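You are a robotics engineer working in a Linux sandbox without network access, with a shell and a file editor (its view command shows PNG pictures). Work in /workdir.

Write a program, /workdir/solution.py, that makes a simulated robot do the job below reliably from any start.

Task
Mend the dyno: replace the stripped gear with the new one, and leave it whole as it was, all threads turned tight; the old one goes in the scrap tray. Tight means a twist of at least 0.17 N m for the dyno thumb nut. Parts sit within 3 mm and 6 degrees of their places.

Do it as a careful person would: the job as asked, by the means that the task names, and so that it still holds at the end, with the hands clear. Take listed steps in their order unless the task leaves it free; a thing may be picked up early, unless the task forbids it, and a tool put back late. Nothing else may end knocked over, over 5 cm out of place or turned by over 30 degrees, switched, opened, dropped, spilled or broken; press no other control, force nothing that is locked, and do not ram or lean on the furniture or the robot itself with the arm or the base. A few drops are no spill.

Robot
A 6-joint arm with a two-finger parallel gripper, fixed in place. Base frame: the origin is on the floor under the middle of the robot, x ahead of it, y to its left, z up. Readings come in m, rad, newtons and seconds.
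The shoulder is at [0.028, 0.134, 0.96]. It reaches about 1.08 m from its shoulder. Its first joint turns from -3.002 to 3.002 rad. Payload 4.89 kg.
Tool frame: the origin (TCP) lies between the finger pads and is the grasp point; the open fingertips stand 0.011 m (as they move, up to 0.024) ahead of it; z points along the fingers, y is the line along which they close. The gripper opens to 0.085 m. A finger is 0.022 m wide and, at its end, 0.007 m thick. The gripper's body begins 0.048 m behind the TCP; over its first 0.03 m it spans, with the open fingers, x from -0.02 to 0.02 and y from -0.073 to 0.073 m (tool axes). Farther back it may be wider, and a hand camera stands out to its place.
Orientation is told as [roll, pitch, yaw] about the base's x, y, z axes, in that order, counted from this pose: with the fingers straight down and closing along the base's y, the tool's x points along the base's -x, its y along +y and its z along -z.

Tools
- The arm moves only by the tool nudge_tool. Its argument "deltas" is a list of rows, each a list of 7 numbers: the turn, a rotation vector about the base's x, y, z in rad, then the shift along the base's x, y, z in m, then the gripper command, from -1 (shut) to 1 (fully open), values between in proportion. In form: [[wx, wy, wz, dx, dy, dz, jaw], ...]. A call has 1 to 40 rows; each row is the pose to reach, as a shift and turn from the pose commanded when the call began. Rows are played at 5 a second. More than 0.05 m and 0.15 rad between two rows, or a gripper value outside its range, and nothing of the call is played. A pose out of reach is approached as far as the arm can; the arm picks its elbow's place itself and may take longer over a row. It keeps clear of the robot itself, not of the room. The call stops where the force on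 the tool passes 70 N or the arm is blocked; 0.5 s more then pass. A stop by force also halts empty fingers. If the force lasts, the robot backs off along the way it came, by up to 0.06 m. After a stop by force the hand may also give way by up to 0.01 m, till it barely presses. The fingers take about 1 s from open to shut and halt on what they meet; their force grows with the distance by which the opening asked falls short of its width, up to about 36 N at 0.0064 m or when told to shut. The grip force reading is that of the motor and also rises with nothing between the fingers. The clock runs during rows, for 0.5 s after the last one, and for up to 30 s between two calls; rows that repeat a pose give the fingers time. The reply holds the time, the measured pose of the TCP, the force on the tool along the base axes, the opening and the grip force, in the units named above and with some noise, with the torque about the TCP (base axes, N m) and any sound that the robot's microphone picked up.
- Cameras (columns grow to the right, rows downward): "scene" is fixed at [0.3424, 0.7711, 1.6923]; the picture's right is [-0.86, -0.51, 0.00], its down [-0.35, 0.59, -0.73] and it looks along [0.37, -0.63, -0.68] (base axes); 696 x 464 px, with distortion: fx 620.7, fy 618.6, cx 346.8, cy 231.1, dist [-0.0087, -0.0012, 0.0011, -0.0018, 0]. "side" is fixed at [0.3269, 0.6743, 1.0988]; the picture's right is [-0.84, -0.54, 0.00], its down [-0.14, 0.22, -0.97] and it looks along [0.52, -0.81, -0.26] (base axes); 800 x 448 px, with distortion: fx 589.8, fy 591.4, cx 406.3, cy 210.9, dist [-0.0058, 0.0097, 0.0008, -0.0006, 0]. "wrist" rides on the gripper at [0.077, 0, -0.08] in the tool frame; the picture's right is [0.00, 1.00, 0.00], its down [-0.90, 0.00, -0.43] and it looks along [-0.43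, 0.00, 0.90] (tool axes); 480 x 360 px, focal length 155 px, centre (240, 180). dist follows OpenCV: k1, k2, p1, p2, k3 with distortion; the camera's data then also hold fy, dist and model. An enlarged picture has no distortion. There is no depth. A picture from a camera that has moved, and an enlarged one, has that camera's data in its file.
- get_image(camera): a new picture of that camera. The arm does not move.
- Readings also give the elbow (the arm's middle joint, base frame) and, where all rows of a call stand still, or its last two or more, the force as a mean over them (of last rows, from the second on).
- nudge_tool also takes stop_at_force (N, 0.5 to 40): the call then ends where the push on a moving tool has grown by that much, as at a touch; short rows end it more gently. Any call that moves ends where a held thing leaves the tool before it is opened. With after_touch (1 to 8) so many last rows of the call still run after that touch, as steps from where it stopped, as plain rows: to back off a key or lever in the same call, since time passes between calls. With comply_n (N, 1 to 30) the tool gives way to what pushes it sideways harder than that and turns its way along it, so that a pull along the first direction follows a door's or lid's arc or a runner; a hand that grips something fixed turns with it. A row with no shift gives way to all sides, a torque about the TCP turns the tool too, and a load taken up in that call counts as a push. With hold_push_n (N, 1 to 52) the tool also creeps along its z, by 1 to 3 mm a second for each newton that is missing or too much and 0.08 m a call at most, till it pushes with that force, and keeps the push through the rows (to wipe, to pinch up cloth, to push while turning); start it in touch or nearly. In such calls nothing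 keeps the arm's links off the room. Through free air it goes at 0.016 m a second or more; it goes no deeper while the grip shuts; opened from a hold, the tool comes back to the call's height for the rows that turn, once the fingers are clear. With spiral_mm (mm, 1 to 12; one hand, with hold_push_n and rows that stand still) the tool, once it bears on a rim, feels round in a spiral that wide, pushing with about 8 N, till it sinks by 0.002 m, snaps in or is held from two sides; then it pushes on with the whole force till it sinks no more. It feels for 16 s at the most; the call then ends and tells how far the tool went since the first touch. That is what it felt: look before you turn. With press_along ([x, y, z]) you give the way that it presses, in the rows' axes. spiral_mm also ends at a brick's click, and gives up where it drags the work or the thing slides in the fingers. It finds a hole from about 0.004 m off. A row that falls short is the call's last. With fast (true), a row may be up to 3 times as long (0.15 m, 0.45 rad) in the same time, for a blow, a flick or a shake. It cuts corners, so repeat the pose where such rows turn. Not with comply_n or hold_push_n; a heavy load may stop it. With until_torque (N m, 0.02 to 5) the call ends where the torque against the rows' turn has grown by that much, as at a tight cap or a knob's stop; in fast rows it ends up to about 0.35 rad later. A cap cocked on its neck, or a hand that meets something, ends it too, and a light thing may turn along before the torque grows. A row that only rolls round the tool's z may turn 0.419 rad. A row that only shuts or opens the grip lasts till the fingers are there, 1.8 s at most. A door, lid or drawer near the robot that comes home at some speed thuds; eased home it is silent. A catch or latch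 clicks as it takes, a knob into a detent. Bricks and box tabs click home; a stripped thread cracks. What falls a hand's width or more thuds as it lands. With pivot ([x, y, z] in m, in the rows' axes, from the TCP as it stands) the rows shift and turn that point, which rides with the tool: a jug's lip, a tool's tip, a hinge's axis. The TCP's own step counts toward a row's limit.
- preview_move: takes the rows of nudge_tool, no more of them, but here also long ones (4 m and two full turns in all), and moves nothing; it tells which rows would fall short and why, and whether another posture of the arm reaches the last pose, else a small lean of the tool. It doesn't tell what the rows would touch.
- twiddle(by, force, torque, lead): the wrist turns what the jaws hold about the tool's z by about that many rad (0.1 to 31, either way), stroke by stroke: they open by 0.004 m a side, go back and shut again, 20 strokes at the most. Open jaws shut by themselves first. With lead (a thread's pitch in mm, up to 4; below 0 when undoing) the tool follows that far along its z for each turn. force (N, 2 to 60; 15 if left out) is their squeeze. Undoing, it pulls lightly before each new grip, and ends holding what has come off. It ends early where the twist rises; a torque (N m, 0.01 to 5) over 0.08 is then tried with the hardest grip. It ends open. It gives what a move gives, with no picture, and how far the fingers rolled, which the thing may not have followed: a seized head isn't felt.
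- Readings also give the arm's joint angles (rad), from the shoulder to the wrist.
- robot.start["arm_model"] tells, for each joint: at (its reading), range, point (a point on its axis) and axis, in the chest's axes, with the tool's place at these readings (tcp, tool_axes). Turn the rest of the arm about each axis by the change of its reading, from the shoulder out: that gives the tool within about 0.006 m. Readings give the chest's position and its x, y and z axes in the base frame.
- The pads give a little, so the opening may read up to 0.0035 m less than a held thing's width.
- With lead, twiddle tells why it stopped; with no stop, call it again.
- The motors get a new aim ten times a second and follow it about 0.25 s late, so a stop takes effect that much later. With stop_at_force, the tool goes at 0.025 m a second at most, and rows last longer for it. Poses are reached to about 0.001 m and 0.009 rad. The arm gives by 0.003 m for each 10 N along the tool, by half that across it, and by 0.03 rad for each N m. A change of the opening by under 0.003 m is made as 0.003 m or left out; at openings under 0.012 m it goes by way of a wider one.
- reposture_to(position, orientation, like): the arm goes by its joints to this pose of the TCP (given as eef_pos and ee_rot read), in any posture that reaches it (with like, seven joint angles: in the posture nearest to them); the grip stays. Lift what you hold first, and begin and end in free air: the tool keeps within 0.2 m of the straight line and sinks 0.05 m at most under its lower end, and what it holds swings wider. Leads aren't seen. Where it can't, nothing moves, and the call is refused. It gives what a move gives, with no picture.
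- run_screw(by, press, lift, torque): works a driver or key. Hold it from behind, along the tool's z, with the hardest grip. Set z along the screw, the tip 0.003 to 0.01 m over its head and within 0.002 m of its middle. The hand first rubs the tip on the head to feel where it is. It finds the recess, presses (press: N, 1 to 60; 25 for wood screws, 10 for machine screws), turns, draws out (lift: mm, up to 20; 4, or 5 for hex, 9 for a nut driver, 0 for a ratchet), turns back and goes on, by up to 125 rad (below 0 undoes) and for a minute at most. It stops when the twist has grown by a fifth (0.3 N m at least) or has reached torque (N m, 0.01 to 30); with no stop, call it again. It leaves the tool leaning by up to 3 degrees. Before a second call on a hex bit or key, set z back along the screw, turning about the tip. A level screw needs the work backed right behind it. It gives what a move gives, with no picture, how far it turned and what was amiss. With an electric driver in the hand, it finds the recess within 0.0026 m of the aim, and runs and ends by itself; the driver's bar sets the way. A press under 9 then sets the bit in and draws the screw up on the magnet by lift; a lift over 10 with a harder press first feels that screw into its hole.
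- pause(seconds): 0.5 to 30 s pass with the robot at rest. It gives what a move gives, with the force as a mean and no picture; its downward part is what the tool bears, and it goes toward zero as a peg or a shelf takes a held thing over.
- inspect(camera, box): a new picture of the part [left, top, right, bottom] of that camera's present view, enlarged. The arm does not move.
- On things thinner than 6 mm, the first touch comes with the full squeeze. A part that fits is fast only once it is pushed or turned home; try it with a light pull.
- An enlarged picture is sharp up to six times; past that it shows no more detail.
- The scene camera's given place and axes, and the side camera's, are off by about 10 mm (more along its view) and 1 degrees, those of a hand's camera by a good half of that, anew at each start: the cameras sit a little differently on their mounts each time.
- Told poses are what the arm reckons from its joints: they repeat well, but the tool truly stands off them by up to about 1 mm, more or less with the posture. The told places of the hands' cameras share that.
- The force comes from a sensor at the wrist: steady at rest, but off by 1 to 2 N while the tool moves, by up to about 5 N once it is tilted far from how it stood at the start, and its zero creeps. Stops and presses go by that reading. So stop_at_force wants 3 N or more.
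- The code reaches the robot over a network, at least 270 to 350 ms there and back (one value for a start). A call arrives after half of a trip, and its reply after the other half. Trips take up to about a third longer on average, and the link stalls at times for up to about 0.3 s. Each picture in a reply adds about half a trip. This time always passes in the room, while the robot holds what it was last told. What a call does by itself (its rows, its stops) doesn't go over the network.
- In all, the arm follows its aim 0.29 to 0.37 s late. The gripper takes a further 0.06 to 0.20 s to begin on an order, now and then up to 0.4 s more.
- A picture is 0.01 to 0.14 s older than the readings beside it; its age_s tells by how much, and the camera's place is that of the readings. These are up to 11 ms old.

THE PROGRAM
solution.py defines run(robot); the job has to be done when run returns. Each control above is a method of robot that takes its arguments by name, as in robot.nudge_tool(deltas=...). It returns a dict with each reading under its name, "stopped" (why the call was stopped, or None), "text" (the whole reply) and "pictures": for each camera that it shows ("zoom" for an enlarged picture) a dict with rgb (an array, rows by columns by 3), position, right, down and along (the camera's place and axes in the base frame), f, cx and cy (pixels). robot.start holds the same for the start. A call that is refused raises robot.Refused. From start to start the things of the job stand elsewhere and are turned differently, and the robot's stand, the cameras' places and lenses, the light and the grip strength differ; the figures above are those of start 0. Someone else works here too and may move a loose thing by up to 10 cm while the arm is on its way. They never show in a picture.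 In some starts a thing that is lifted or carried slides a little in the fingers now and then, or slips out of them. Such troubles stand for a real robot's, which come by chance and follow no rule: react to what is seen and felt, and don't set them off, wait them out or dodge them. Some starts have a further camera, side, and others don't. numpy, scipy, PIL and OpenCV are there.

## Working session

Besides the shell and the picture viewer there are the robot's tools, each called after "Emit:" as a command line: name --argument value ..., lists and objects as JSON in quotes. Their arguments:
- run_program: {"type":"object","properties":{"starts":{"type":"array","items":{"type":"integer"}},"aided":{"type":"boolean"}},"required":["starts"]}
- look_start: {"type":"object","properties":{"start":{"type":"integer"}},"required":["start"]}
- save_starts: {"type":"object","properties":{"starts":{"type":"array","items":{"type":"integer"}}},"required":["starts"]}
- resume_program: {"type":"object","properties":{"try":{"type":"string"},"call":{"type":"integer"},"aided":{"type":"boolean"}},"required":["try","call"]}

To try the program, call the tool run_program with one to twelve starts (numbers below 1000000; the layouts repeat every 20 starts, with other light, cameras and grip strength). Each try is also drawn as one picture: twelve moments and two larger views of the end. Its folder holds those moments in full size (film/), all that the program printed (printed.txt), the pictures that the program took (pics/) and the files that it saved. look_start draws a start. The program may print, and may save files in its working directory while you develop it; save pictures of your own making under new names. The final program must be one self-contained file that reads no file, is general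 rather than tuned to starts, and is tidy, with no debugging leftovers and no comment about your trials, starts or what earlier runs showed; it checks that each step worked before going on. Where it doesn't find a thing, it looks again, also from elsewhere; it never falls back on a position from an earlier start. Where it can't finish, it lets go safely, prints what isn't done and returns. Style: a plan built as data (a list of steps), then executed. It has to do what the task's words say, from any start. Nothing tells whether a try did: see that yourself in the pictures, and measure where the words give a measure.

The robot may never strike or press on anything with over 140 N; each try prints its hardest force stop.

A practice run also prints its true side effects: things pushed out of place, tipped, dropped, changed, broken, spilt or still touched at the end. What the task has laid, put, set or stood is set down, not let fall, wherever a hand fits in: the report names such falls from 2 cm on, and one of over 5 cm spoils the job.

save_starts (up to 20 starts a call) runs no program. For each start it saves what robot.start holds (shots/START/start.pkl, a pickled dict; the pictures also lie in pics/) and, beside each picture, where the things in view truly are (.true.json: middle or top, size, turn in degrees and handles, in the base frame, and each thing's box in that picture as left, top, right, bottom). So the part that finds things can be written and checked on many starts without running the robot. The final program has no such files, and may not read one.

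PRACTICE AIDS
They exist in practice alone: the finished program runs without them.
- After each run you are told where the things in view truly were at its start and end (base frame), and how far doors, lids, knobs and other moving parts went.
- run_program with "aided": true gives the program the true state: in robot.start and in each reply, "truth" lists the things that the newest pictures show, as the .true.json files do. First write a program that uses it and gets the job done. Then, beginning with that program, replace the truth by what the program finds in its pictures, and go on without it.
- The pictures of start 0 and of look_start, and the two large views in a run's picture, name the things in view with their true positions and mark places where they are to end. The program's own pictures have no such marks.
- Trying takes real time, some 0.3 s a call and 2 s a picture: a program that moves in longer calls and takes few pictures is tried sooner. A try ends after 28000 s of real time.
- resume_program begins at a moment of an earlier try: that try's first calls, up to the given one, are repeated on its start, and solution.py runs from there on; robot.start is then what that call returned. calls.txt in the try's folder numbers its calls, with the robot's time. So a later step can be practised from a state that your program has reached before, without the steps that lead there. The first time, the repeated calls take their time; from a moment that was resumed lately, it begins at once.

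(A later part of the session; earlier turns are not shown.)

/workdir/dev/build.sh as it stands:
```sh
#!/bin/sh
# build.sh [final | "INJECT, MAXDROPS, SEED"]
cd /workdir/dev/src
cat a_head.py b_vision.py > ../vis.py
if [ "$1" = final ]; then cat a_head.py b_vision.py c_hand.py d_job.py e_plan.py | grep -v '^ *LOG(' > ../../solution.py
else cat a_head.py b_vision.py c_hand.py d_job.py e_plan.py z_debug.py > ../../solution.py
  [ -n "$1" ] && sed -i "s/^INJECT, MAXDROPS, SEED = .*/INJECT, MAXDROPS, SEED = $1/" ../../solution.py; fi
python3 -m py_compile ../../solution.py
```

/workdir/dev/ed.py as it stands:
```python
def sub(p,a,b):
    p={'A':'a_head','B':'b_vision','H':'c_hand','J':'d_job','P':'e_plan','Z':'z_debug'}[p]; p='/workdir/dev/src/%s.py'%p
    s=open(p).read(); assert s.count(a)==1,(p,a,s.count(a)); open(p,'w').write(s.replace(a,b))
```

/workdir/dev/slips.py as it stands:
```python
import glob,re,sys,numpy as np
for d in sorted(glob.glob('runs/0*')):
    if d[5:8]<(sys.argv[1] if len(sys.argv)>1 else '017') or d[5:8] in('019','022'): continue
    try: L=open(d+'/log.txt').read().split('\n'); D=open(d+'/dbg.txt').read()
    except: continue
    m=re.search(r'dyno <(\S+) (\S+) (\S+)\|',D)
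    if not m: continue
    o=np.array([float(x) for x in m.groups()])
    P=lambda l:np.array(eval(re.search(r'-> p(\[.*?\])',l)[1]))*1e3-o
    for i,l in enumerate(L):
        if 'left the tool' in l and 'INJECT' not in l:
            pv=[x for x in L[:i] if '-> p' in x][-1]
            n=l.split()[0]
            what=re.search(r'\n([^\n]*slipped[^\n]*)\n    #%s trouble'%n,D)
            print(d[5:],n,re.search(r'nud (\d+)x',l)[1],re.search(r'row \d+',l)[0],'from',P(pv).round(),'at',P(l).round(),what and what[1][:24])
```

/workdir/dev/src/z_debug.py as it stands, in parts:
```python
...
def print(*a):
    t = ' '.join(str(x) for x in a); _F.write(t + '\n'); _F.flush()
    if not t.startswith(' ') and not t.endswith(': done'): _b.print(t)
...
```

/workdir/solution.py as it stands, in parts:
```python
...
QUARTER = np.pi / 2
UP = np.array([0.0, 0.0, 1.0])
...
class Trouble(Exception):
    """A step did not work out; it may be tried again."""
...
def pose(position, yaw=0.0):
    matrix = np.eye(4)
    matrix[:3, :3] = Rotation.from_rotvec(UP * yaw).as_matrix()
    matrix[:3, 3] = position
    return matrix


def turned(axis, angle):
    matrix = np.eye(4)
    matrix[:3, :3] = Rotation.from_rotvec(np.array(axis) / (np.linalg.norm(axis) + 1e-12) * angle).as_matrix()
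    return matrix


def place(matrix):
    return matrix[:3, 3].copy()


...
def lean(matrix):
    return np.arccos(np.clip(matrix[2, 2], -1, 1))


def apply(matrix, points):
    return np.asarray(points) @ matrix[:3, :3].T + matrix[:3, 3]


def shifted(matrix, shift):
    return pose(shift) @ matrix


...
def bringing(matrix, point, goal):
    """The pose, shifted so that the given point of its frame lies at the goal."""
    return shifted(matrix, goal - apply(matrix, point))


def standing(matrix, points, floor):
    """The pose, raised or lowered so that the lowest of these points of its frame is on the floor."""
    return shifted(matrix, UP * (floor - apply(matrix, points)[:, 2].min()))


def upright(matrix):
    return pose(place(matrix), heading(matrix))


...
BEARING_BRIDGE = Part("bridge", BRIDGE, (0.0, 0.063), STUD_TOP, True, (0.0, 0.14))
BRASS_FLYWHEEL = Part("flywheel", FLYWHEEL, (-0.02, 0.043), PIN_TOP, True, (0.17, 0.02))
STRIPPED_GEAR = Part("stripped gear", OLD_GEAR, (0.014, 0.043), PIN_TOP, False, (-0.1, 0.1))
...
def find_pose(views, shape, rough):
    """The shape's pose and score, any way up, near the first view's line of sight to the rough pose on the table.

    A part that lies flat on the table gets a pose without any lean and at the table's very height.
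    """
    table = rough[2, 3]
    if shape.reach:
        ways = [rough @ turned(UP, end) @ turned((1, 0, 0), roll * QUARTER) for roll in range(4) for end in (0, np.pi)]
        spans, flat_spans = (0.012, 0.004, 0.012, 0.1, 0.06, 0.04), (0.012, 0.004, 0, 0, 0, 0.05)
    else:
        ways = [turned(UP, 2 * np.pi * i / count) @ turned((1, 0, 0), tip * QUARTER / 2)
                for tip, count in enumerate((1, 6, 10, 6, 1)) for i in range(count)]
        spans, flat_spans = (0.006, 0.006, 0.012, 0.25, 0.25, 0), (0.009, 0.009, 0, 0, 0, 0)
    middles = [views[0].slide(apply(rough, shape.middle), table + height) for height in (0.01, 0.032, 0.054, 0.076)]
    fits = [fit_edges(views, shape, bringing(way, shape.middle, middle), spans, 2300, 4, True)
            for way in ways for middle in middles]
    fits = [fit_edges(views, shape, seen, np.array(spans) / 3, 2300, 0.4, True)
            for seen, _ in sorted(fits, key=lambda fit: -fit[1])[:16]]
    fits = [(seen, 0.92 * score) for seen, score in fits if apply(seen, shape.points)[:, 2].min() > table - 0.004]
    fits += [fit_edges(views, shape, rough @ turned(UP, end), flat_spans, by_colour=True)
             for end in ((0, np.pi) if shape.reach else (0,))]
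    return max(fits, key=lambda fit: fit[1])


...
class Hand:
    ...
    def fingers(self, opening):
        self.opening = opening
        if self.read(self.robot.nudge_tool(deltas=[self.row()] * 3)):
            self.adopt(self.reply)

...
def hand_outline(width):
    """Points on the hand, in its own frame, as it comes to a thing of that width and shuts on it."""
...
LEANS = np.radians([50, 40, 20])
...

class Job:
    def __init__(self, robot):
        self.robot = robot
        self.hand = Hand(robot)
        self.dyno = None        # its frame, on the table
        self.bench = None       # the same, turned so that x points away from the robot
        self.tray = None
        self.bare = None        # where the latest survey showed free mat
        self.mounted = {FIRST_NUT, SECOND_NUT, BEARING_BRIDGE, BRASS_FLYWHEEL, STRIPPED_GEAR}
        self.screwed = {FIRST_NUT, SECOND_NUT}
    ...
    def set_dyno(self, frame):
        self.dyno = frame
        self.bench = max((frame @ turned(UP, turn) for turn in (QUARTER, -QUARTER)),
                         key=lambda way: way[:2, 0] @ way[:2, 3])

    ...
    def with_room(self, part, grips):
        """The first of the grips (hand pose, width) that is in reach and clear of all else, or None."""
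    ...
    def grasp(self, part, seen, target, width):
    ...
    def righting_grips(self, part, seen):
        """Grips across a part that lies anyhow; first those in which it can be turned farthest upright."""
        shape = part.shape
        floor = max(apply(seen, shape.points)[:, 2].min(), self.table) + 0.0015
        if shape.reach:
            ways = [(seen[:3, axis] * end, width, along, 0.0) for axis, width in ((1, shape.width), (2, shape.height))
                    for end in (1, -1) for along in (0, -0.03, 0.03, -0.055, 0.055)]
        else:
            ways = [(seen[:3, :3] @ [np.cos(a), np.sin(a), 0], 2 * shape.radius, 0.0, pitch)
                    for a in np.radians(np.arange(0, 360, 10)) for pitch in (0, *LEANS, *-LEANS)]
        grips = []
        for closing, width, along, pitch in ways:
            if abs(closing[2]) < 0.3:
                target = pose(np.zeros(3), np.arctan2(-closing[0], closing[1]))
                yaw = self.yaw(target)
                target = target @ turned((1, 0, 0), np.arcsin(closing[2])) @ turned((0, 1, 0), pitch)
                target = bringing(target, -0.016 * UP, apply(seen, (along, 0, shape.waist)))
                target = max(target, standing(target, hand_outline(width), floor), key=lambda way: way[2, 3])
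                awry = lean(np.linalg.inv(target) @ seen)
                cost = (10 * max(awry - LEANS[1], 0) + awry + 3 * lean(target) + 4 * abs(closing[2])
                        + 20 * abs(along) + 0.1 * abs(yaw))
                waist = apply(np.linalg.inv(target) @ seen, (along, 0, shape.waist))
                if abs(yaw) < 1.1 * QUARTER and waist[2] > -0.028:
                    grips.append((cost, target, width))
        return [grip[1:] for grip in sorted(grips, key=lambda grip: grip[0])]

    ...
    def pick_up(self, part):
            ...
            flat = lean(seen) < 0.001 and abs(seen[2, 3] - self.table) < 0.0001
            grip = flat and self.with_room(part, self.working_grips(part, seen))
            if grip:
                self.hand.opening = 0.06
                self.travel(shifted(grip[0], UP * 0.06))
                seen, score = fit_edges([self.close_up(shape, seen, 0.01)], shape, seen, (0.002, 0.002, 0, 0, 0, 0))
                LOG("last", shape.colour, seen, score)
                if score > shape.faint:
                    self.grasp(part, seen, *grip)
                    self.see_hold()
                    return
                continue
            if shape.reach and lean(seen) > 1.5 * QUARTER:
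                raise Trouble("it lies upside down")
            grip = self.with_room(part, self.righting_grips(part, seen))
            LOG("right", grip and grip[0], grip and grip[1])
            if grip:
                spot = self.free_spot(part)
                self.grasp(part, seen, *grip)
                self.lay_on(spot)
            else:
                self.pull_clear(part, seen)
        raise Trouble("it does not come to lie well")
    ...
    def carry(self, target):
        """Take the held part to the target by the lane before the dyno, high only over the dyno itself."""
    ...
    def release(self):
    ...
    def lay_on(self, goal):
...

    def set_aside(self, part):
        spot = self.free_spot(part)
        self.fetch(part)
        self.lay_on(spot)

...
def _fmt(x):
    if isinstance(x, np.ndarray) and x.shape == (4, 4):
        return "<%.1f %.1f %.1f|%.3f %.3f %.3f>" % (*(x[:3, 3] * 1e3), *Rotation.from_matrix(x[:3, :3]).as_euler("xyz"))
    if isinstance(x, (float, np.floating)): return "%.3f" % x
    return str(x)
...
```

Emit:
run_program --starts '[20,21,22,23,24,25,26,27,28,29,30,31]'

```text
start 20: the program ran to its end; ended at 1449 s after 301 calls; force stops 0; side effects: none; picture: runs/024_start20/film.png
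truly, at the start (base frame, m): new gear middle [0.727, 0.253, 0.749], turned 157.0 degrees; brass flywheel middle [0.815, 0.075, 0.792], turned -90.0 degrees; bearing bridge middle [0.815, 0.095, 0.807], turned -90.0 degrees; dyno thumb nut middle [0.815, 0.16, 0.818], turned -90.0 degrees; dyno thumb nut middle [0.815, 0.03, 0.818], turned -90.0 degrees; stripped gear middle [0.815, 0.109, 0.792], turned -90.0 degrees; scrap tray inside top [0.828, -0.211, 0.744], turned -75.0 degrees
truly, at the end (base frame, m): new gear middle [0.815, 0.109, 0.792], turned 157.0 degrees; brass flywheel middle [0.815, 0.075, 0.792], turned -90.0 degrees; bearing bridge middle [0.815, 0.095, 0.807], turned -90.0 degrees; dyno thumb nut middle [0.815, 0.16, 0.818], turned -116.0 degrees; dyno thumb nut middle [0.815, 0.03, 0.818], turned -116.0 degrees; stripped gear middle [0.829, -0.211, 0.753], turned -90.0 degrees; scrap tray inside top [0.828, -0.211, 0.744], turned -75.0 degrees; dyno leaflet middle [0.992, 0.038, 0.883], turned -88.0 degrees; scrap tray middle [0.828, -0.211, 0.754], turned -75.0 degrees
The dyno is mended.

start 21: the program ran to its end; ended at 1552 s after 339 calls; force stops 0; side effects: none; picture: runs/024_start21/film.png
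truly, at the start (base frame, m): new gear middle [0.588, 0.292, 0.749], turned -166.0 degrees; brass flywheel middle [0.715, 0.075, 0.792], turned -90.0 degrees; bearing bridge middle [0.715, 0.095, 0.807], turned -90.0 degrees; dyno thumb nut middle [0.715, 0.16, 0.818], turned -90.0 degrees; dyno thumb nut middle [0.715, 0.03, 0.818], turned -90.0 degrees; stripped gear middle [0.715, 0.109, 0.792], turned -90.0 degrees; scrap tray inside top [0.666, -0.158, 0.744], turned -86.0 degrees; scrap tray middle [0.666, -0.158, 0.754], turned -86.0 degrees
truly, at the end (base frame, m): new gear middle [0.715, 0.109, 0.792], turned -167.0 degrees; brass flywheel middle [0.715, 0.075, 0.792], turned -75.0 degrees; bearing bridge middle [0.715, 0.095, 0.807], turned -90.0 degrees; dyno thumb nut middle [0.715, 0.16, 0.818], turned -119.0 degrees; dyno thumb nut middle [0.715, 0.03, 0.818], turned -115.0 degrees; stripped gear middle [0.666, -0.157, 0.753], turned -90.0 degrees; scrap tray inside top [0.666, -0.158, 0.744], turned -86.0 degrees; dyno leaflet middle [0.886, 0.107, 0.883], turned -91.0 degrees; scrap tray middle [0.666, -0.158, 0.754], turned -86.0 degrees
take off the flywheel: it slipped out of the fingers
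fit the flywheel: it slipped out of the fingers
The dyno is mended.

start 22: the program ran to its end; ended at 1555 s after 322 calls; force stops 0; side effects: none; picture: runs/024_start22/film.png
truly, at the start (base frame, m): new gear middle [0.805, 0.364, 0.749], turned 130.0 degrees; brass flywheel middle [0.815, 0.175, 0.792], turned -90.0 degrees; bearing bridge middle [0.815, 0.195, 0.807], turned -90.0 degrees; dyno thumb nut middle [0.815, 0.26, 0.818], turned -90.0 degrees; dyno thumb nut middle [0.815, 0.13, 0.818], turned -90.0 degrees; stripped gear middle [0.815, 0.209, 0.792], turned -90.0 degrees; scrap tray inside top [0.762, -0.014, 0.744], turned -127.0 degrees
truly, at the end (base frame, m): new gear middle [0.815, 0.209, 0.792], turned 130.0 degrees; brass flywheel middle [0.815, 0.175, 0.792], turned -90.0 degrees; bearing bridge middle [0.814, 0.194, 0.807], turned -90.0 degrees; dyno thumb nut middle [0.815, 0.26, 0.818], turned -113.0 degrees; dyno thumb nut middle [0.815, 0.13, 0.818], turned -116.0 degrees; stripped gear middle [0.763, -0.014, 0.753], turned -90.0 degrees; scrap tray inside top [0.762, -0.014, 0.744], turned -127.0 degrees; dyno leaflet middle [0.959, 0.214, 0.883], turned -95.0 degrees; scrap tray middle [0.762, -0.014, 0.754], turned -127.0 degrees
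put on the first nut: the fingers missed it
The dyno is mended.

start 23: the program ran to its end; ended at 1520 s after 313 calls; force stops 0; side effects: none; picture: runs/024_start23/film.png
truly, at the start (base frame, m): new gear middle [0.7, 0.233, 0.749], turned -179.0 degrees; brass flywheel middle [0.815, 0.125, 0.792], turned -90.0 degrees; bearing bridge middle [0.815, 0.145, 0.807], turned -90.0 degrees; dyno thumb nut middle [0.815, 0.21, 0.818], turned -90.0 degrees; dyno thumb nut middle [0.815, 0.08, 0.818], turned -90.0 degrees; stripped gear middle [0.815, 0.159, 0.792], turned -90.0 degrees; scrap tray inside top [0.777, -0.056, 0.744], turned -130.0 degrees
truly, at the end (base frame, m): new gear middle [0.815, 0.159, 0.792], turned -179.0 degrees; brass flywheel middle [0.815, 0.125, 0.792], turned -90.0 degrees; bearing bridge middle [0.815, 0.145, 0.807], turned -90.0 degrees; dyno thumb nut middle [0.815, 0.21, 0.818], turned -119.0 degrees; dyno thumb nut middle [0.815, 0.08, 0.818], turned -123.0 degrees; stripped gear middle [0.778, -0.055, 0.753], turned -90.0 degrees; scrap tray inside top [0.777, -0.056, 0.744], turned -130.0 degrees; scrap tray middle [0.777, -0.056, 0.754], turned -130.0 degrees; dyno leaflet middle [1.008, 0.088, 0.883], turned -89.0 degrees
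The dyno is mended.

start 24: the program ran to its end; ended at 1521 s after 326 calls; force stops 0; side effects: none; picture: runs/024_start24/film.png
truly, at the start (base frame, m): new gear middle [0.554, 0.294, 0.749], turned 145.0 degrees; brass flywheel middle [0.715, 0.075, 0.792], turned -90.0 degrees; bearing bridge middle [0.715, 0.095, 0.807], turned -90.0 degrees; dyno thumb nut middle [0.715, 0.16, 0.818], turned -90.0 degrees; dyno thumb nut middle [0.715, 0.03, 0.818], turned -90.0 degrees; stripped gear middle [0.715, 0.109, 0.792], turned -90.0 degrees; scrap tray inside top [0.696, -0.226, 0.744], turned -94.0 degrees; scrap tray middle [0.696, -0.226, 0.754], turned -94.0 degrees; dyno leaflet middle [0.88, 0.097, 0.883], turned -96.0 degrees
truly, at the end (base frame, m): new gear middle [0.715, 0.109, 0.792], turned 134.0 degrees; brass flywheel middle [0.715, 0.075, 0.792], turned -90.0 degrees; bearing bridge middle [0.715, 0.095, 0.807], turned -90.0 degrees; dyno thumb nut middle [0.715, 0.16, 0.818], turned -119.0 degrees; dyno thumb nut middle [0.715, 0.03, 0.818], turned -119.0 degrees; stripped gear middle [0.697, -0.225, 0.753], turned -90.0 degrees; scrap tray inside top [0.696, -0.226, 0.744], turned -94.0 degrees; dyno leaflet middle [0.88, 0.097, 0.883], turned -96.0 degrees; scrap tray middle [0.696, -0.226, 0.754], turned -94.0 degrees
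fit the new gear: it slipped out of the fingers
The dyno is mended.

start 25: the program ran to its end; ended at 1523 s after 329 calls; force stops 0; side effects: none; picture: runs/024_start25/film.png
truly, at the start (base frame, m): new gear middle [0.732, 0.17, 0.749], turned 151.0 degrees; brass flywheel middle [0.765, -0.025, 0.792], turned -90.0 degrees; bearing bridge middle [0.765, -0.005, 0.807], turned -90.0 degrees; dyno thumb nut middle [0.765, 0.06, 0.818], turned -90.0 degrees; dyno thumb nut middle [0.765, -0.07, 0.818], turned -90.0 degrees; stripped gear middle [0.765, 0.009, 0.792], turned -90.0 degrees; scrap tray inside top [0.697, -0.209, 0.744], turned -94.0 degrees
truly, at the end (base frame, m): new gear middle [0.765, 0.009, 0.792], turned 150.0 degrees; brass flywheel middle [0.765, -0.025, 0.792], turned -90.0 degrees; bearing bridge middle [0.765, -0.005, 0.807], turned -90.0 degrees; dyno thumb nut middle [0.765, 0.06, 0.818], turned -114.0 degrees; dyno thumb nut middle [0.765, -0.07, 0.818], turned -119.0 degrees; stripped gear middle [0.698, -0.209, 0.753], turned -90.0 degrees; scrap tray inside top [0.697, -0.209, 0.744], turned -94.0 degrees; dyno leaflet middle [0.938, -0.039, 0.883], turned -87.0 degrees; scrap tray middle [0.697, -0.209, 0.754], turned -94.0 degrees
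take off the bridge: it slipped out of the fingers
The dyno is mended.

start 26: the program ran to its end; ended at 1521 s after 327 calls; force stops 0; side effects: none; picture: runs/024_start26/film.png
truly, at the start (base frame, m): new gear middle [0.756, 0.211, 0.749], turned -87.0 degrees; brass flywheel middle [0.765, 0.025, 0.792], turned -90.0 degrees; bearing bridge middle [0.765, 0.045, 0.807], turned -90.0 degrees; dyno thumb nut middle [0.765, 0.11, 0.818], turned -90.0 degrees; dyno thumb nut middle [0.765, -0.02, 0.818], turned -90.0 degrees; stripped gear middle [0.765, 0.059, 0.792], turned -90.0 degrees; scrap tray inside top [0.687, -0.23, 0.744], turned -108.0 degrees; scrap tray middle [0.687, -0.23, 0.754], turned -108.0 degrees; dyno leaflet middle [0.922, 0.049, 0.883], turned -92.0 degrees
truly, at the end (base frame, m): new gear middle [0.765, 0.059, 0.792], turned -90.0 degrees; brass flywheel middle [0.765, 0.025, 0.792], turned -90.0 degrees; bearing bridge middle [0.765, 0.046, 0.807], turned -90.0 degrees; dyno thumb nut middle [0.765, 0.11, 0.818], turned -116.0 degrees; dyno thumb nut middle [0.765, -0.02, 0.818], turned -122.0 degrees; stripped gear middle [0.688, -0.23, 0.753], turned -90.0 degrees; scrap tray inside top [0.687, -0.23, 0.744], turned -108.0 degrees; dyno leaflet middle [0.922, 0.049, 0.883], turned -92.0 degrees; scrap tray middle [0.687, -0.23, 0.754], turned -108.0 degrees
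The dyno is mended.

start 27: the program ran to its end; ended at 1569 s after 344 calls; force stops 0; side effects: none; picture: runs/024_start27/film.png
truly, at the start (base frame, m): new gear middle [0.814, -0.033, 0.749], turned 155.0 degrees; brass flywheel middle [0.815, 0.075, 0.792], turned -90.0 degrees; bearing bridge middle [0.815, 0.095, 0.807], turned -90.0 degrees; dyno thumb nut middle [0.815, 0.16, 0.818], turned -90.0 degrees; dyno thumb nut middle [0.815, 0.03, 0.818], turned -90.0 degrees; stripped gear middle [0.815, 0.109, 0.792], turned -90.0 degrees; scrap tray inside top [0.785, -0.16, 0.744], turned -65.0 degrees
truly, at the end (base frame, m): new gear middle [0.815, 0.109, 0.792], turned -180.0 degrees; brass flywheel middle [0.815, 0.075, 0.792], turned -90.0 degrees; bearing bridge middle [0.815, 0.095, 0.807], turned -90.0 degrees; dyno thumb nut middle [0.815, 0.16, 0.818], turned -116.0 degrees; dyno thumb nut middle [0.815, 0.03, 0.818], turned -118.0 degrees; stripped gear middle [0.786, -0.16, 0.753], turned -90.0 degrees; scrap tray inside top [0.785, -0.16, 0.744], turned -65.0 degrees; dyno leaflet middle [0.966, 0.137, 0.883], turned -86.0 degrees; scrap tray middle [0.785, -0.16, 0.754], turned -65.0 degrees
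The dyno is mended.

start 28: the program ran to its end; ended at 1494 s after 310 calls; force stops 0; side effects: none; picture: runs/024_start28/film.png
truly, at the start (base frame, m): new gear middle [0.792, 0.307, 0.749], turned 62.0 degrees; brass flywheel middle [0.765, 0.125, 0.792], turned -90.0 degrees; bearing bridge middle [0.765, 0.145, 0.807], turned -90.0 degrees; dyno thumb nut middle [0.765, 0.21, 0.818], turned -90.0 degrees; dyno thumb nut middle [0.765, 0.08, 0.818], turned -90.0 degrees; stripped gear middle [0.765, 0.159, 0.792], turned -90.0 degrees; scrap tray inside top [0.728, -0.193, 0.744], turned -79.0 degrees
truly, at the end (base frame, m): new gear middle [0.765, 0.159, 0.792], turned 62.0 degrees; brass flywheel middle [0.765, 0.125, 0.792], turned -90.0 degrees; bearing bridge middle [0.766, 0.145, 0.807], turned -90.0 degrees; dyno thumb nut middle [0.765, 0.21, 0.818], turned -116.0 degrees; dyno thumb nut middle [0.765, 0.08, 0.818], turned -120.0 degrees; stripped gear middle [0.728, -0.192, 0.753], turned -90.0 degrees; scrap tray inside top [0.728, -0.193, 0.744], turned -79.0 degrees; dyno leaflet middle [0.939, 0.131, 0.883], turned -93.0 degrees; scrap tray middle [0.728, -0.193, 0.754], turned -79.0 degrees
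The dyno is mended.

start 29: the program ran to its end; ended at 1637 s after 370 calls; force stops 0; side effects: none; picture: runs/024_start29/film.png
truly, at the start (base frame, m): new gear middle [0.76, 0.308, 0.749], turned 71.0 degrees; brass flywheel middle [0.815, 0.075, 0.792], turned -90.0 degrees; bearing bridge middle [0.815, 0.095, 0.807], turned -90.0 degrees; dyno thumb nut middle [0.815, 0.16, 0.818], turned -90.0 degrees; dyno thumb nut middle [0.815, 0.03, 0.818], turned -90.0 degrees; stripped gear middle [0.815, 0.109, 0.792], turned -90.0 degrees; scrap tray inside top [0.929, -0.22, 0.744], turned -115.0 degrees
truly, at the end (base frame, m): new gear middle [0.815, 0.109, 0.792], turned 71.0 degrees; brass flywheel middle [0.815, 0.075, 0.792], turned -89.0 degrees; bearing bridge middle [0.815, 0.096, 0.807], turned -90.0 degrees; dyno thumb nut middle [0.815, 0.16, 0.818], turned -118.0 degrees; dyno thumb nut middle [0.815, 0.03, 0.818], turned -116.0 degrees; stripped gear middle [0.929, -0.219, 0.753], turned -90.0 degrees; scrap tray inside top [0.929, -0.22, 0.744], turned -115.0 degrees; dyno leaflet middle [0.989, 0.104, 0.883], turned -88.0 degrees
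take off the flywheel: it slipped out of the fingers
take off the flywheel: the fingers missed it
fit the bridge: it slipped out of the fingers
The dyno is mended.

start 30: the program ran to its end; ended at 1512 s after 305 calls; force stops 0; side effects: none; picture: runs/024_start30/film.png
truly, at the start (base frame, m): new gear middle [0.776, 0.233, 0.749], turned -63.0 degrees; brass flywheel middle [0.765, 0.025, 0.792], turned -90.0 degrees; bearing bridge middle [0.765, 0.045, 0.807], turned -90.0 degrees; dyno thumb nut middle [0.765, 0.11, 0.818], turned -90.0 degrees; dyno thumb nut middle [0.765, -0.02, 0.818], turned -90.0 degrees; stripped gear middle [0.765, 0.059, 0.792], turned -90.0 degrees; scrap tray inside top [0.791, -0.276, 0.744], turned -72.0 degrees; scrap tray middle [0.791, -0.276, 0.754], turned -72.0 degrees
truly, at the end (base frame, m): new gear middle [0.765, 0.059, 0.792], turned -63.0 degrees; brass flywheel middle [0.765, 0.025, 0.792], turned -90.0 degrees; bearing bridge middle [0.765, 0.045, 0.807], turned -90.0 degrees; dyno thumb nut middle [0.765, 0.11, 0.818], turned -119.0 degrees; dyno thumb nut middle [0.765, -0.02, 0.818], turned -119.0 degrees; stripped gear middle [0.791, -0.276, 0.753], turned -90.0 degrees; scrap tray inside top [0.791, -0.276, 0.744], turned -72.0 degrees; dyno leaflet middle [0.916, 0.066, 0.883], turned -91.0 degrees; scrap tray middle [0.791, -0.276, 0.754], turned -72.0 degrees
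The dyno is mended.

start 31: the program ran to its end; ended at 1459 s after 330 calls; force stops 0; side effects: none; picture: runs/024_start31/film.png
truly, at the start (base frame, m): new gear middle [0.646, 0.258, 0.749], turned 65.0 degrees; brass flywheel middle [0.715, 0.075, 0.792], turned -90.0 degrees; bearing bridge middle [0.715, 0.095, 0.807], turned -90.0 degrees; dyno thumb nut middle [0.715, 0.16, 0.818], turned -90.0 degrees; dyno thumb nut middle [0.715, 0.03, 0.818], turned -90.0 degrees; stripped gear middle [0.715, 0.109, 0.792], turned -90.0 degrees; scrap tray inside top [0.648, -0.205, 0.744], turned -114.0 degrees; scrap tray middle [0.648, -0.205, 0.754], turned -114.0 degrees; dyno leaflet middle [0.893, 0.01, 0.883], turned -86.0 degrees
truly, at the end (base frame, m): new gear middle [0.715, 0.109, 0.792], turned 65.0 degrees; brass flywheel middle [0.715, 0.075, 0.792], turned -90.0 degrees; bearing bridge middle [0.715, 0.095, 0.807], turned -90.0 degrees; dyno thumb nut middle [0.715, 0.16, 0.818], turned -119.0 degrees; dyno thumb nut middle [0.715, 0.03, 0.818], turned -119.0 degrees; stripped gear middle [0.65, -0.205, 0.753], turned -90.0 degrees; scrap tray inside top [0.648, -0.205, 0.744], turned -114.0 degrees; dyno leaflet middle [0.893, 0.01, 0.883], turned -86.0 degrees; scrap tray middle [0.648, -0.205, 0.754], turned -114.0 degrees
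The dyno is mended.
```

```bash
cd /workdir; cp -r dev/src dev/src_v3; cat > dev/rng.py <<'E'
import glob,re,sys,collections,numpy as np
R=collections.defaultdict(list)
for a in sys.argv[1:]:
  for d in sorted(glob.glob('runs/%s*'%a)):
    for l in open(d+'/dbg.txt'):
        w=l.split()
        if not w or w[0][0]!='#': continue
        if w[1]=='examine': R['ex '+w[2]].append(float(w[-2]))
        elif w[1]=='last': R['last '+w[2]].append(float(w[-1]))
        elif w[1]=='hold': R['hold '+w[2]].append(float(w[-1]))
        elif w[1]=='seated':
            R['seat '+w[2]].append(float(w[-1])); R['seatoff '+w[2]].append(np.hypot(*[float(x) for x in re.findall(r'\[(.*?)\]',l)[0].split()[:2]]))
        elif w[1]=='twist': R['twist'].append(float(w[2])); R['turns'].append(int(w[-1])); R['nsteps'].append(len(re.findall(r'\[(.*?)\]',l+']')[0].split()))
        elif w[1]=='laid': R['laid'].append(float(w[2]))
        elif w[1]=='gap': R['gap'].append(float(w[2]))
        elif w[1]=='scrapped': R['scr'].append(float(w[-1]))
for k in sorted(R): v=np.sort(R[k]).round(2); print(k,len(v),v[:4].tolist(),np.median(v),v[-3:].tolist())
E
python3 dev/rng.py 024; python3 dev/slips.py 024
```

```text
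ex blue 14 [0.47, 0.57, 0.58, 0.58] 0.595 [0.68, 0.7, 0.73]
ex brass 15 [0.47, 0.48, 0.51, 0.51] 0.54 [0.55, 0.56, 0.57]
ex brown 12 [0.3, 0.31, 0.36, 0.36] 0.375 [0.4, 0.41, 0.41]
ex red 25 [0.43, 0.44, 0.44, 0.45] 0.46 [0.47, 0.48, 0.48]
ex white 25 [0.29, 0.31, 0.31, 0.33] 0.37 [0.4, 0.4, 0.41]
gap 60 [-0.33, -0.25, -0.16, -0.11] 0.59 [26.13, 26.24, 26.42]
hold bridge 26 [0.54, 0.59, 0.6, 0.62] 0.81 [0.86, 0.86, 0.86]
hold flywheel 26 [0.49, 0.52, 0.54, 0.55] 0.665 [0.73, 0.74, 0.75]
hold new 25 [0.26, 0.28, 0.28, 0.28] 0.35 [0.41, 0.41, 0.45]
hold nut 48 [0.46, 0.47, 0.48, 0.49] 0.51 [0.53, 0.54, 0.54]
laid 60 [-2.8, -2.7, -1.9, -1.8] -1.1 [1.3, 1.3, 3.8]
last blue 14 [0.68, 0.74, 0.78, 0.79] 0.83 [0.86, 0.86, 0.86]
last brass 15 [0.61, 0.65, 0.66, 0.67] 0.7 [0.72, 0.73, 0.73]
last red 25 [0.5, 0.51, 0.51, 0.52] 0.54 [0.55, 0.55, 0.56]
last white 13 [0.42, 0.43, 0.44, 0.46] 0.47 [0.49, 0.5, 0.5]
nsteps 24 [3, 3, 3, 3] 3.5 [25, 25, 28]
scr 12 [1.55, 2.0, 2.0, 2.42] 2.56 [3.06, 3.27, 3.52]
seat bridge 12 [0.72, 0.72, 0.72, 0.73] 0.74 [0.74, 0.76, 0.76]
seat flywheel 13 [0.4, 0.4, 0.41, 0.42] 0.45 [0.49, 0.5, 0.52]
seat new 13 [0.06, 0.23, 0.25, 0.26] 0.29 [0.3, 0.32, 0.33]
seat nut 48 [0.46, 0.47, 0.47, 0.47] 0.5 [0.52, 0.53, 0.53]
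seatoff bridge 12 [0.07, 0.21, 0.28, 0.29] 0.44999999999999996 [0.66, 0.66, 0.88]
seatoff flywheel 13 [0.12, 0.17, 0.19, 0.23] 0.28 [0.59, 0.64, 0.72]
seatoff new 13 [0.17, 0.17, 0.21, 0.24] 0.33 [0.65, 0.7, 3.42]
seatoff nut 48 [0.06, 0.06, 0.1, 0.1] 0.26 [0.52, 0.52, 0.57]
turns 24 [5, 5, 5, 5] 6.0 [6, 6, 6]
twist 24 [0.28, 0.28, 0.28, 0.28] 0.305 [0.36, 0.37, 0.37]
024_start21 101 7 row 7 from [ -0. -20.  74.] at [  0. -20.  98.] take off the flywheel: i
024_start21 188 25 row 18 from [-19. 176.  32.] at [-69. -20. 104.] fit the flywheel: it sli
024_start24 153 23 row 18 from [-131.  266.   33.] at [-47.  14. 113.] fit the new gear: it sli
024_start25 91 16 row 11 from [ -0.  -0. 106.] at [-125.    0.   62.] take off the bridge: it 
024_start29 103 30 row 16 from [ -0. -20.  98.] at [-90. 144.  69.] take off the flywheel: i
024_start29 244 15 row 6 from [-140.    1.   25.] at [-90.   1.  62.] fit the bridge: it slipp
```

View /workdir/runs/024_start29/film.png

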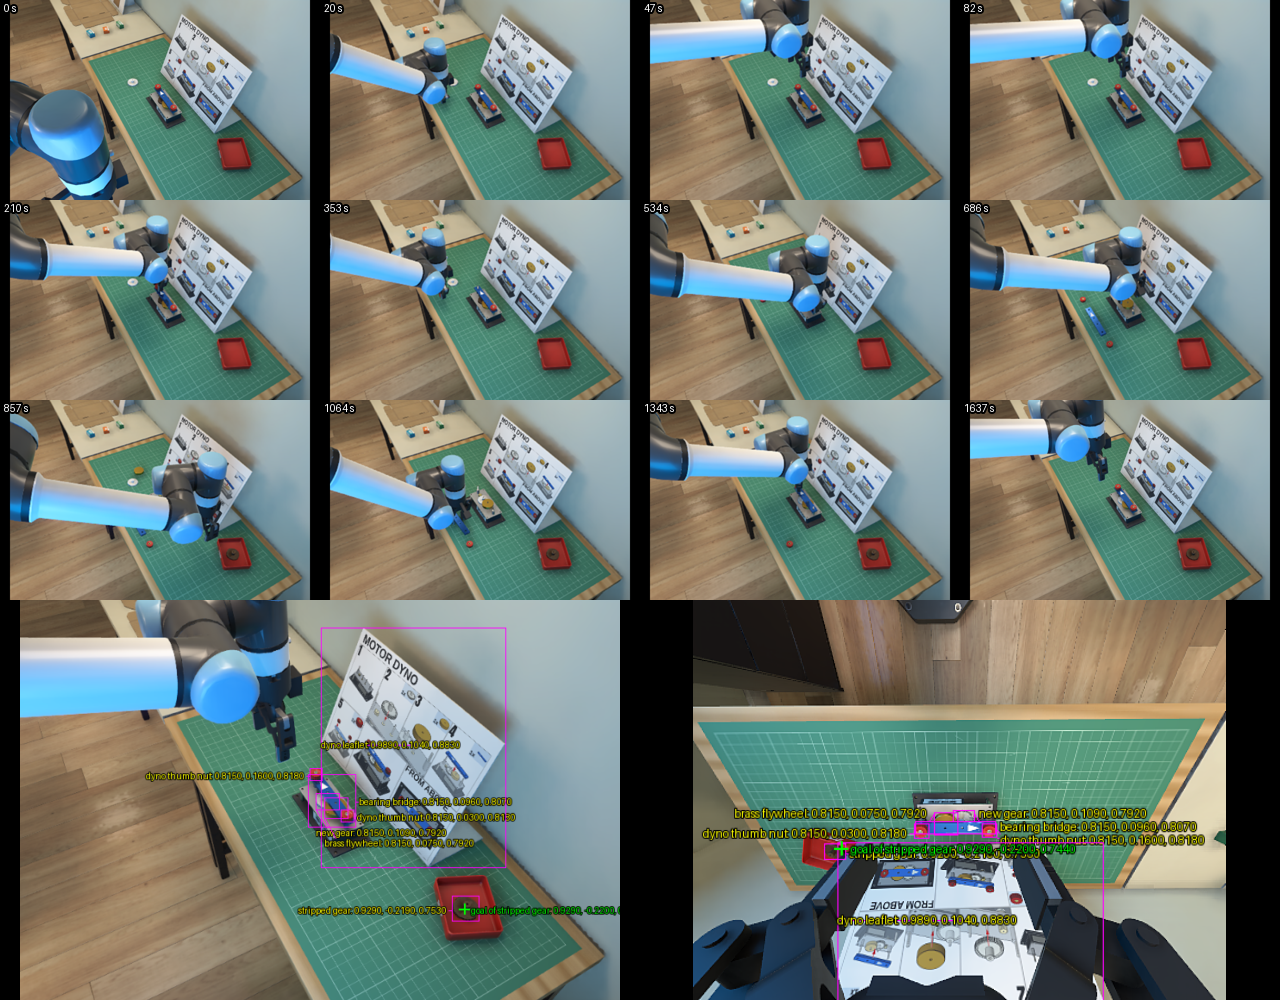

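```bash
cd /workdir; grep -h -o "sound.*\|heard.*" runs/02[1-4]*/log.txt | sort | uniq -c; python3 - <<'E'
import sys; sys.path.insert(0,'dev')
from ed import sub
sub('J','''        if shape.reach:
            ways = [(seen[:3, axis]''','''        if is_overturned(shape, seen):
            ways = [(seen[:3, 1] * end, shape.width, side * shape.reach, -end * side * pitch)
                    for end in (1, -1) for side in (1, -1) for pitch in LEANS[:2]]
        elif shape.reach:
            ways = [(seen[:3, axis]''')
sub('J','''            if shape.reach and lean(seen) > 1.5 * QUARTER:
                raise Trouble("it lies upside down")
''','')
sub('J','''                self.grasp(part, seen, *grip)
                self.lay_on(spot)
''','''                self.grasp(part, seen, *grip)
                (self.turn_over if is_overturned(shape, seen) else self.lay_on)(spot)
''')
sub('J','''    def set_aside(self, part):''','''    def turn_over(self, goal):
        """Swing the bridge, held by an end, past the vertical and lay it down over its other end; it pivots in the fingers."""
        hand, shape = self.hand, self.carried.shape
        pinch = np.array([np.copysign(shape.reach, place(np.linalg.inv(self.hold))[0]), 0, shape.waist])
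        foot = np.array([-np.copysign(shape.reach + shape.radius, pinch[0]), 0, 0])
        goal = goal @ turned(UP, np.pi * ((hand.actual @ self.hold)[:3, 1] @ goal[:3, 1] < 0))
        path = []
        for done in np.linspace(0, 1, 20):
            bridge = bringing(goal @ turned((0, -pinch[0], 0), 0.83 * QUARTER * (1 - done)), foot, apply(goal, foot))
            target = bridge @ turned((0, -pinch[0], 0), 1.25 * QUARTER * done) @ np.linalg.inv(self.hold)
            target = bringing(target, apply(self.hold, pinch), apply(bridge, pinch))
            path.append(above(target, hand_outline(self.width), self.table + 0.002))
        self.carry(shifted(path[0], UP * 0.02))
        hand.feel_down(path[0][2, 3] - 0.01)
        hand.go(*path[1:], stop_at_force=30)
        self.hold = np.linalg.inv(hand.actual) @ goal
        self.release()

    def set_aside(self, part):''')
sub('J','''target = max(target, standing(target, hand_outline(width), floor), key=lambda way: way[2, 3])''','''target = above(target, hand_outline(width), floor)''')
sub('A','''def upright(matrix):''','''def above(matrix, points, floor):
    """The pose, raised if any of these points of its frame lies under the floor."""
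    return max(matrix, standing(matrix, points, floor), key=lambda way: way[2, 3])


def upright(matrix):''')
sub('J','''class Job:
''','''def is_overturned(shape, frame):
    """Whether it is a long part on its back, which no single grip turns upright."""
    return shape.reach > 0 and lean(frame) > 1.5 * QUARTER


class Job:
''')
E
dev/build.sh "{'red':0.1,'blue':0.4,'brass':0.5,'white':0.7,'brown':0.6}, 4, 2"
python3 - <<'E'
import numpy as np, types, sys
sys.path.insert(0,'/workdir')
import os; os.chdir('/tmp')
import solution as S
from solution import *
j=Job.__new__(Job); j.set_dyno(pose([.765,.195,.74],1.57)); j.tray=None; j.loose={}; j.mounted={BRASS_FLYWHEEL,STRIPPED_GEAR}; j.screwed=set()
seen=pose([.64,.198,.748],1.5)@turned((1,0,0),np.pi)
class H:
    def reaches(s,*a): return True
    def feel_down(s,z): pass
    def go(s,*p,**k):
        for q in p[::3]: sys.stdout.write(S._fmt(q)+'\n')
j.hand=H()
gs=j.righting_grips(BEARING_BRIDGE,seen)
for g in gs: sys.stdout.write('grip '+S._fmt(g[0])+'\n')
g=j.with_room(BEARING_BRIDGE,gs); j.hand.actual=g[0]; j.hold=np.linalg.inv(g[0])@seen; j.carried=BEARING_BRIDGE; j.width=.024
j.carry=lambda t: sys.stdout.write('carry '+S._fmt(t)+' part '+S._fmt(t@j.hold)+'\n'); j.release=lambda:None
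j.turn_over(pose([.62,.2,.74],1.57))
E
```

```text
      4 heard: thud
      2 heard: thud, thud
grip <645.5 276.1 765.2|-0.000 0.873 1.500>
grip <634.5 119.9 769.9|-0.000 -0.873 1.500>
grip <645.5 276.1 769.9|0.000 -0.873 -1.642>
grip <634.5 119.9 765.2|0.000 0.873 -1.642>
grip <645.4 274.1 766.8|-0.000 0.698 1.500>
grip <634.6 121.9 766.8|-0.000 -0.698 1.500>
grip <645.4 274.1 766.8|0.000 -0.698 -1.642>
grip <634.6 121.9 766.8|0.000 0.698 -1.642>
carry <620.0 220.2 906.2|0.000 -0.965 1.570> part <620.0 257.4 835.2|-0.000 -1.304 -1.572>
<620.0 210.9 884.3|0.000 -0.930 1.570>
<620.0 184.6 874.9|0.000 -0.826 1.570>
<620.0 161.5 860.1|0.000 -0.722 1.570>
<620.0 142.7 840.6|0.000 -0.618 1.570>
<619.9 129.0 817.2|0.000 -0.514 1.570>
<619.9 121.0 791.1|0.000 -0.410 1.570>
<619.9 119.1 768.0|-0.000 -0.305 1.570>
```

Emit:
run_program --starts '[15,16,17,19,3]' --aided true

```text
start 15: the program ran to its end; ended at 1954 s after 505 calls; force stops 0; side effects: none; picture: runs/025_start15/film.png
truly, at the start (base frame, m): new gear middle [0.627, 0.348, 0.749], turned 49.0 degrees; brass flywheel middle [0.765, 0.175, 0.792], turned -90.0 degrees; bearing bridge middle [0.765, 0.195, 0.807], turned -90.0 degrees; dyno thumb nut middle [0.765, 0.26, 0.818], turned -90.0 degrees; dyno thumb nut middle [0.765, 0.13, 0.818], turned -90.0 degrees; stripped gear middle [0.765, 0.209, 0.792], turned -90.0 degrees; scrap tray inside top [0.711, -0.123, 0.744], turned -62.0 degrees; dyno leaflet middle [0.907, 0.253, 0.883], turned -86.0 degrees
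truly, at the end (base frame, m): new gear middle [0.765, 0.209, 0.792], turned -19.0 degrees; brass flywheel middle [0.765, 0.175, 0.792], turned -90.0 degrees; bearing bridge middle [0.765, 0.195, 0.807], turned -90.0 degrees; dyno thumb nut middle [0.765, 0.26, 0.818], turned -113.0 degrees; dyno thumb nut middle [0.765, 0.13, 0.818], turned -119.0 degrees; stripped gear middle [0.711, -0.124, 0.753], turned -90.0 degrees; scrap tray inside top [0.711, -0.123, 0.744], turned -62.0 degrees; dyno leaflet middle [0.907, 0.253, 0.883], turned -86.0 degrees; scrap tray middle [0.711, -0.123, 0.754], turned -62.0 degrees
take off the bridge: it slipped out of the fingers
put the stripped gear in the scrap tray: it slipped out of the fingers
fit the new gear: it slipped out of the fingers
fit the new gear: it slipped out of the fingers
The dyno is mended.

start 16: the program ran to its end; ended at 1788 s after 460 calls; force stops 0; side effects: none; picture: runs/025_start16/film.png
truly, at the start (base frame, m): new gear middle [0.702, 0.207, 0.749], turned 91.0 degrees; brass flywheel middle [0.765, 0.025, 0.792], turned -90.0 degrees; bearing bridge middle [0.765, 0.045, 0.807], turned -90.0 degrees; dyno thumb nut middle [0.765, 0.11, 0.818], turned -90.0 degrees; dyno thumb nut middle [0.765, -0.02, 0.818], turned -90.0 degrees; stripped gear middle [0.765, 0.059, 0.792], turned -90.0 degrees; scrap tray inside top [0.663, -0.159, 0.744], turned -117.0 degrees; scrap tray middle [0.663, -0.159, 0.754], turned -117.0 degrees
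truly, at the end (base frame, m): new gear middle [0.765, 0.059, 0.792], turned 147.0 degrees; brass flywheel middle [0.765, 0.025, 0.792], turned -90.0 degrees; bearing bridge middle [0.765, 0.046, 0.807], turned -90.0 degrees; dyno thumb nut middle [0.765, 0.11, 0.818], turned -115.0 degrees; dyno thumb nut middle [0.765, -0.02, 0.818], turned -118.0 degrees; stripped gear middle [0.665, -0.159, 0.753], turned -47.0 degrees; scrap tray inside top [0.663, -0.159, 0.744], turned -117.0 degrees; scrap tray middle [0.663, -0.159, 0.754], turned -117.0 degrees; dyno leaflet middle [0.958, -0.039, 0.883], turned -90.0 degrees
take off the second nut: it slipped out of the fingers
put the stripped gear in the scrap tray: it slipped out of the fingers
fit the new gear: it slipped out of the fingers
fit the new gear: it slipped out of the fingers
The dyno is mended.

start 17: the program ran to its end; ended at 1766 s after 439 calls; force stops 0; side effects: none; picture: runs/025_start17/film.png
truly, at the start (base frame, m): new gear middle [0.707, 0.378, 0.749], turned 13.0 degrees; brass flywheel middle [0.665, 0.175, 0.792], turned -90.0 degrees; bearing bridge middle [0.665, 0.195, 0.807], turned -90.0 degrees; dyno thumb nut middle [0.665, 0.26, 0.818], turned -90.0 degrees; dyno thumb nut middle [0.665, 0.13, 0.818], turned -90.0 degrees; stripped gear middle [0.665, 0.209, 0.792], turned -90.0 degrees; scrap tray inside top [0.684, -0.022, 0.744], turned -57.0 degrees; dyno leaflet middle [0.861, 0.19, 0.883], turned -90.0 degrees
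truly, at the end (base frame, m): new gear middle [0.665, 0.209, 0.792], turned 13.0 degrees; brass flywheel middle [0.665, 0.175, 0.792], turned 72.0 degrees; bearing bridge middle [0.665, 0.195, 0.807], turned -90.0 degrees; dyno thumb nut middle [0.665, 0.26, 0.818], turned -120.0 degrees; dyno thumb nut middle [0.665, 0.13, 0.818], turned -116.0 degrees; stripped gear middle [0.685, -0.021, 0.753], turned -90.0 degrees; scrap tray inside top [0.684, -0.022, 0.744], turned -57.0 degrees; dyno leaflet middle [0.861, 0.19, 0.883], turned -90.0 degrees; scrap tray middle [0.684, -0.022, 0.754], turned -57.0 degrees
take off the bridge: it slipped out of the fingers
take off the bridge: the fingers missed it
fit the flywheel: it slipped out of the fingers
The dyno is mended.

start 19: the program ran to its end; ended at 1910 s after 499 calls; force stops 0; side effects: none; picture: runs/025_start19/film.png
truly, at the start (base frame, m): new gear middle [0.667, 0.3, 0.749], turned 10.0 degrees; brass flywheel middle [0.665, 0.125, 0.792], turned -90.0 degrees; bearing bridge middle [0.665, 0.145, 0.807], turned -90.0 degrees; dyno thumb nut middle [0.665, 0.21, 0.818], turned -90.0 degrees; dyno thumb nut middle [0.665, 0.08, 0.818], turned -90.0 degrees; stripped gear middle [0.665, 0.159, 0.792], turned -90.0 degrees; scrap tray inside top [0.613, -0.048, 0.744], turned -131.0 degrees; scrap tray middle [0.613, -0.048, 0.754], turned -131.0 degrees; dyno leaflet middle [0.822, 0.182, 0.883], turned -85.0 degrees
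truly, at the end (base frame, m): new gear middle [0.665, 0.159, 0.792], turned -5.0 degrees; brass flywheel middle [0.665, 0.125, 0.792], turned -57.0 degrees; bearing bridge middle [0.665, 0.145, 0.807], turned -90.0 degrees; dyno thumb nut middle [0.665, 0.21, 0.818], turned -118.0 degrees; dyno thumb nut middle [0.665, 0.08, 0.818], turned -115.0 degrees; stripped gear middle [0.614, -0.047, 0.753], turned -75.0 degrees; scrap tray inside top [0.613, -0.048, 0.744], turned -131.0 degrees; dyno leaflet middle [0.822, 0.182, 0.883], turned -85.0 degrees; scrap tray middle [0.613, -0.048, 0.754], turned -131.0 degrees
take off the bridge: it slipped out of the fingers
take off the flywheel: it slipped out of the fingers
put the stripped gear in the scrap tray: it slipped out of the fingers
fit the new gear: it slipped out of the fingers
The dyno is mended.

start 3: the program ran to its end; ended at 1839 s after 485 calls; force stops 0; side effects: none; picture: runs/025_start3/film.png
truly, at the start (base frame, m): new gear middle [0.7, 0.233, 0.749], turned -179.0 degrees; brass flywheel middle [0.815, 0.125, 0.792], turned -90.0 degrees; bearing bridge middle [0.815, 0.145, 0.807], turned -90.0 degrees; dyno thumb nut middle [0.815, 0.21, 0.818], turned -90.0 degrees; dyno thumb nut middle [0.815, 0.08, 0.818], turned -90.0 degrees; stripped gear middle [0.815, 0.159, 0.792], turned -90.0 degrees; scrap tray inside top [0.777, -0.056, 0.744], turned -130.0 degrees
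truly, at the end (base frame, m): new gear middle [0.815, 0.159, 0.792], turned 162.0 degrees; brass flywheel middle [0.815, 0.125, 0.792], turned 157.0 degrees; bearing bridge middle [0.816, 0.145, 0.807], turned -90.0 degrees; dyno thumb nut middle [0.815, 0.21, 0.818], turned -119.0 degrees; dyno thumb nut middle [0.815, 0.08, 0.818], turned -118.0 degrees; stripped gear middle [0.777, -0.056, 0.753], turned -90.0 degrees; scrap tray inside top [0.777, -0.056, 0.744], turned -130.0 degrees; scrap tray middle [0.777, -0.056, 0.754], turned -130.0 degrees; dyno leaflet middle [1.008, 0.088, 0.883], turned -89.0 degrees
take off the bridge: it slipped out of the fingers
fit the flywheel: it slipped out of the fingers
fit the flywheel: it slipped out of the fingers
fit the flywheel: it slipped out of the fingers
fit the flywheel: it slipped out of the fingers
The dyno is mended.
```

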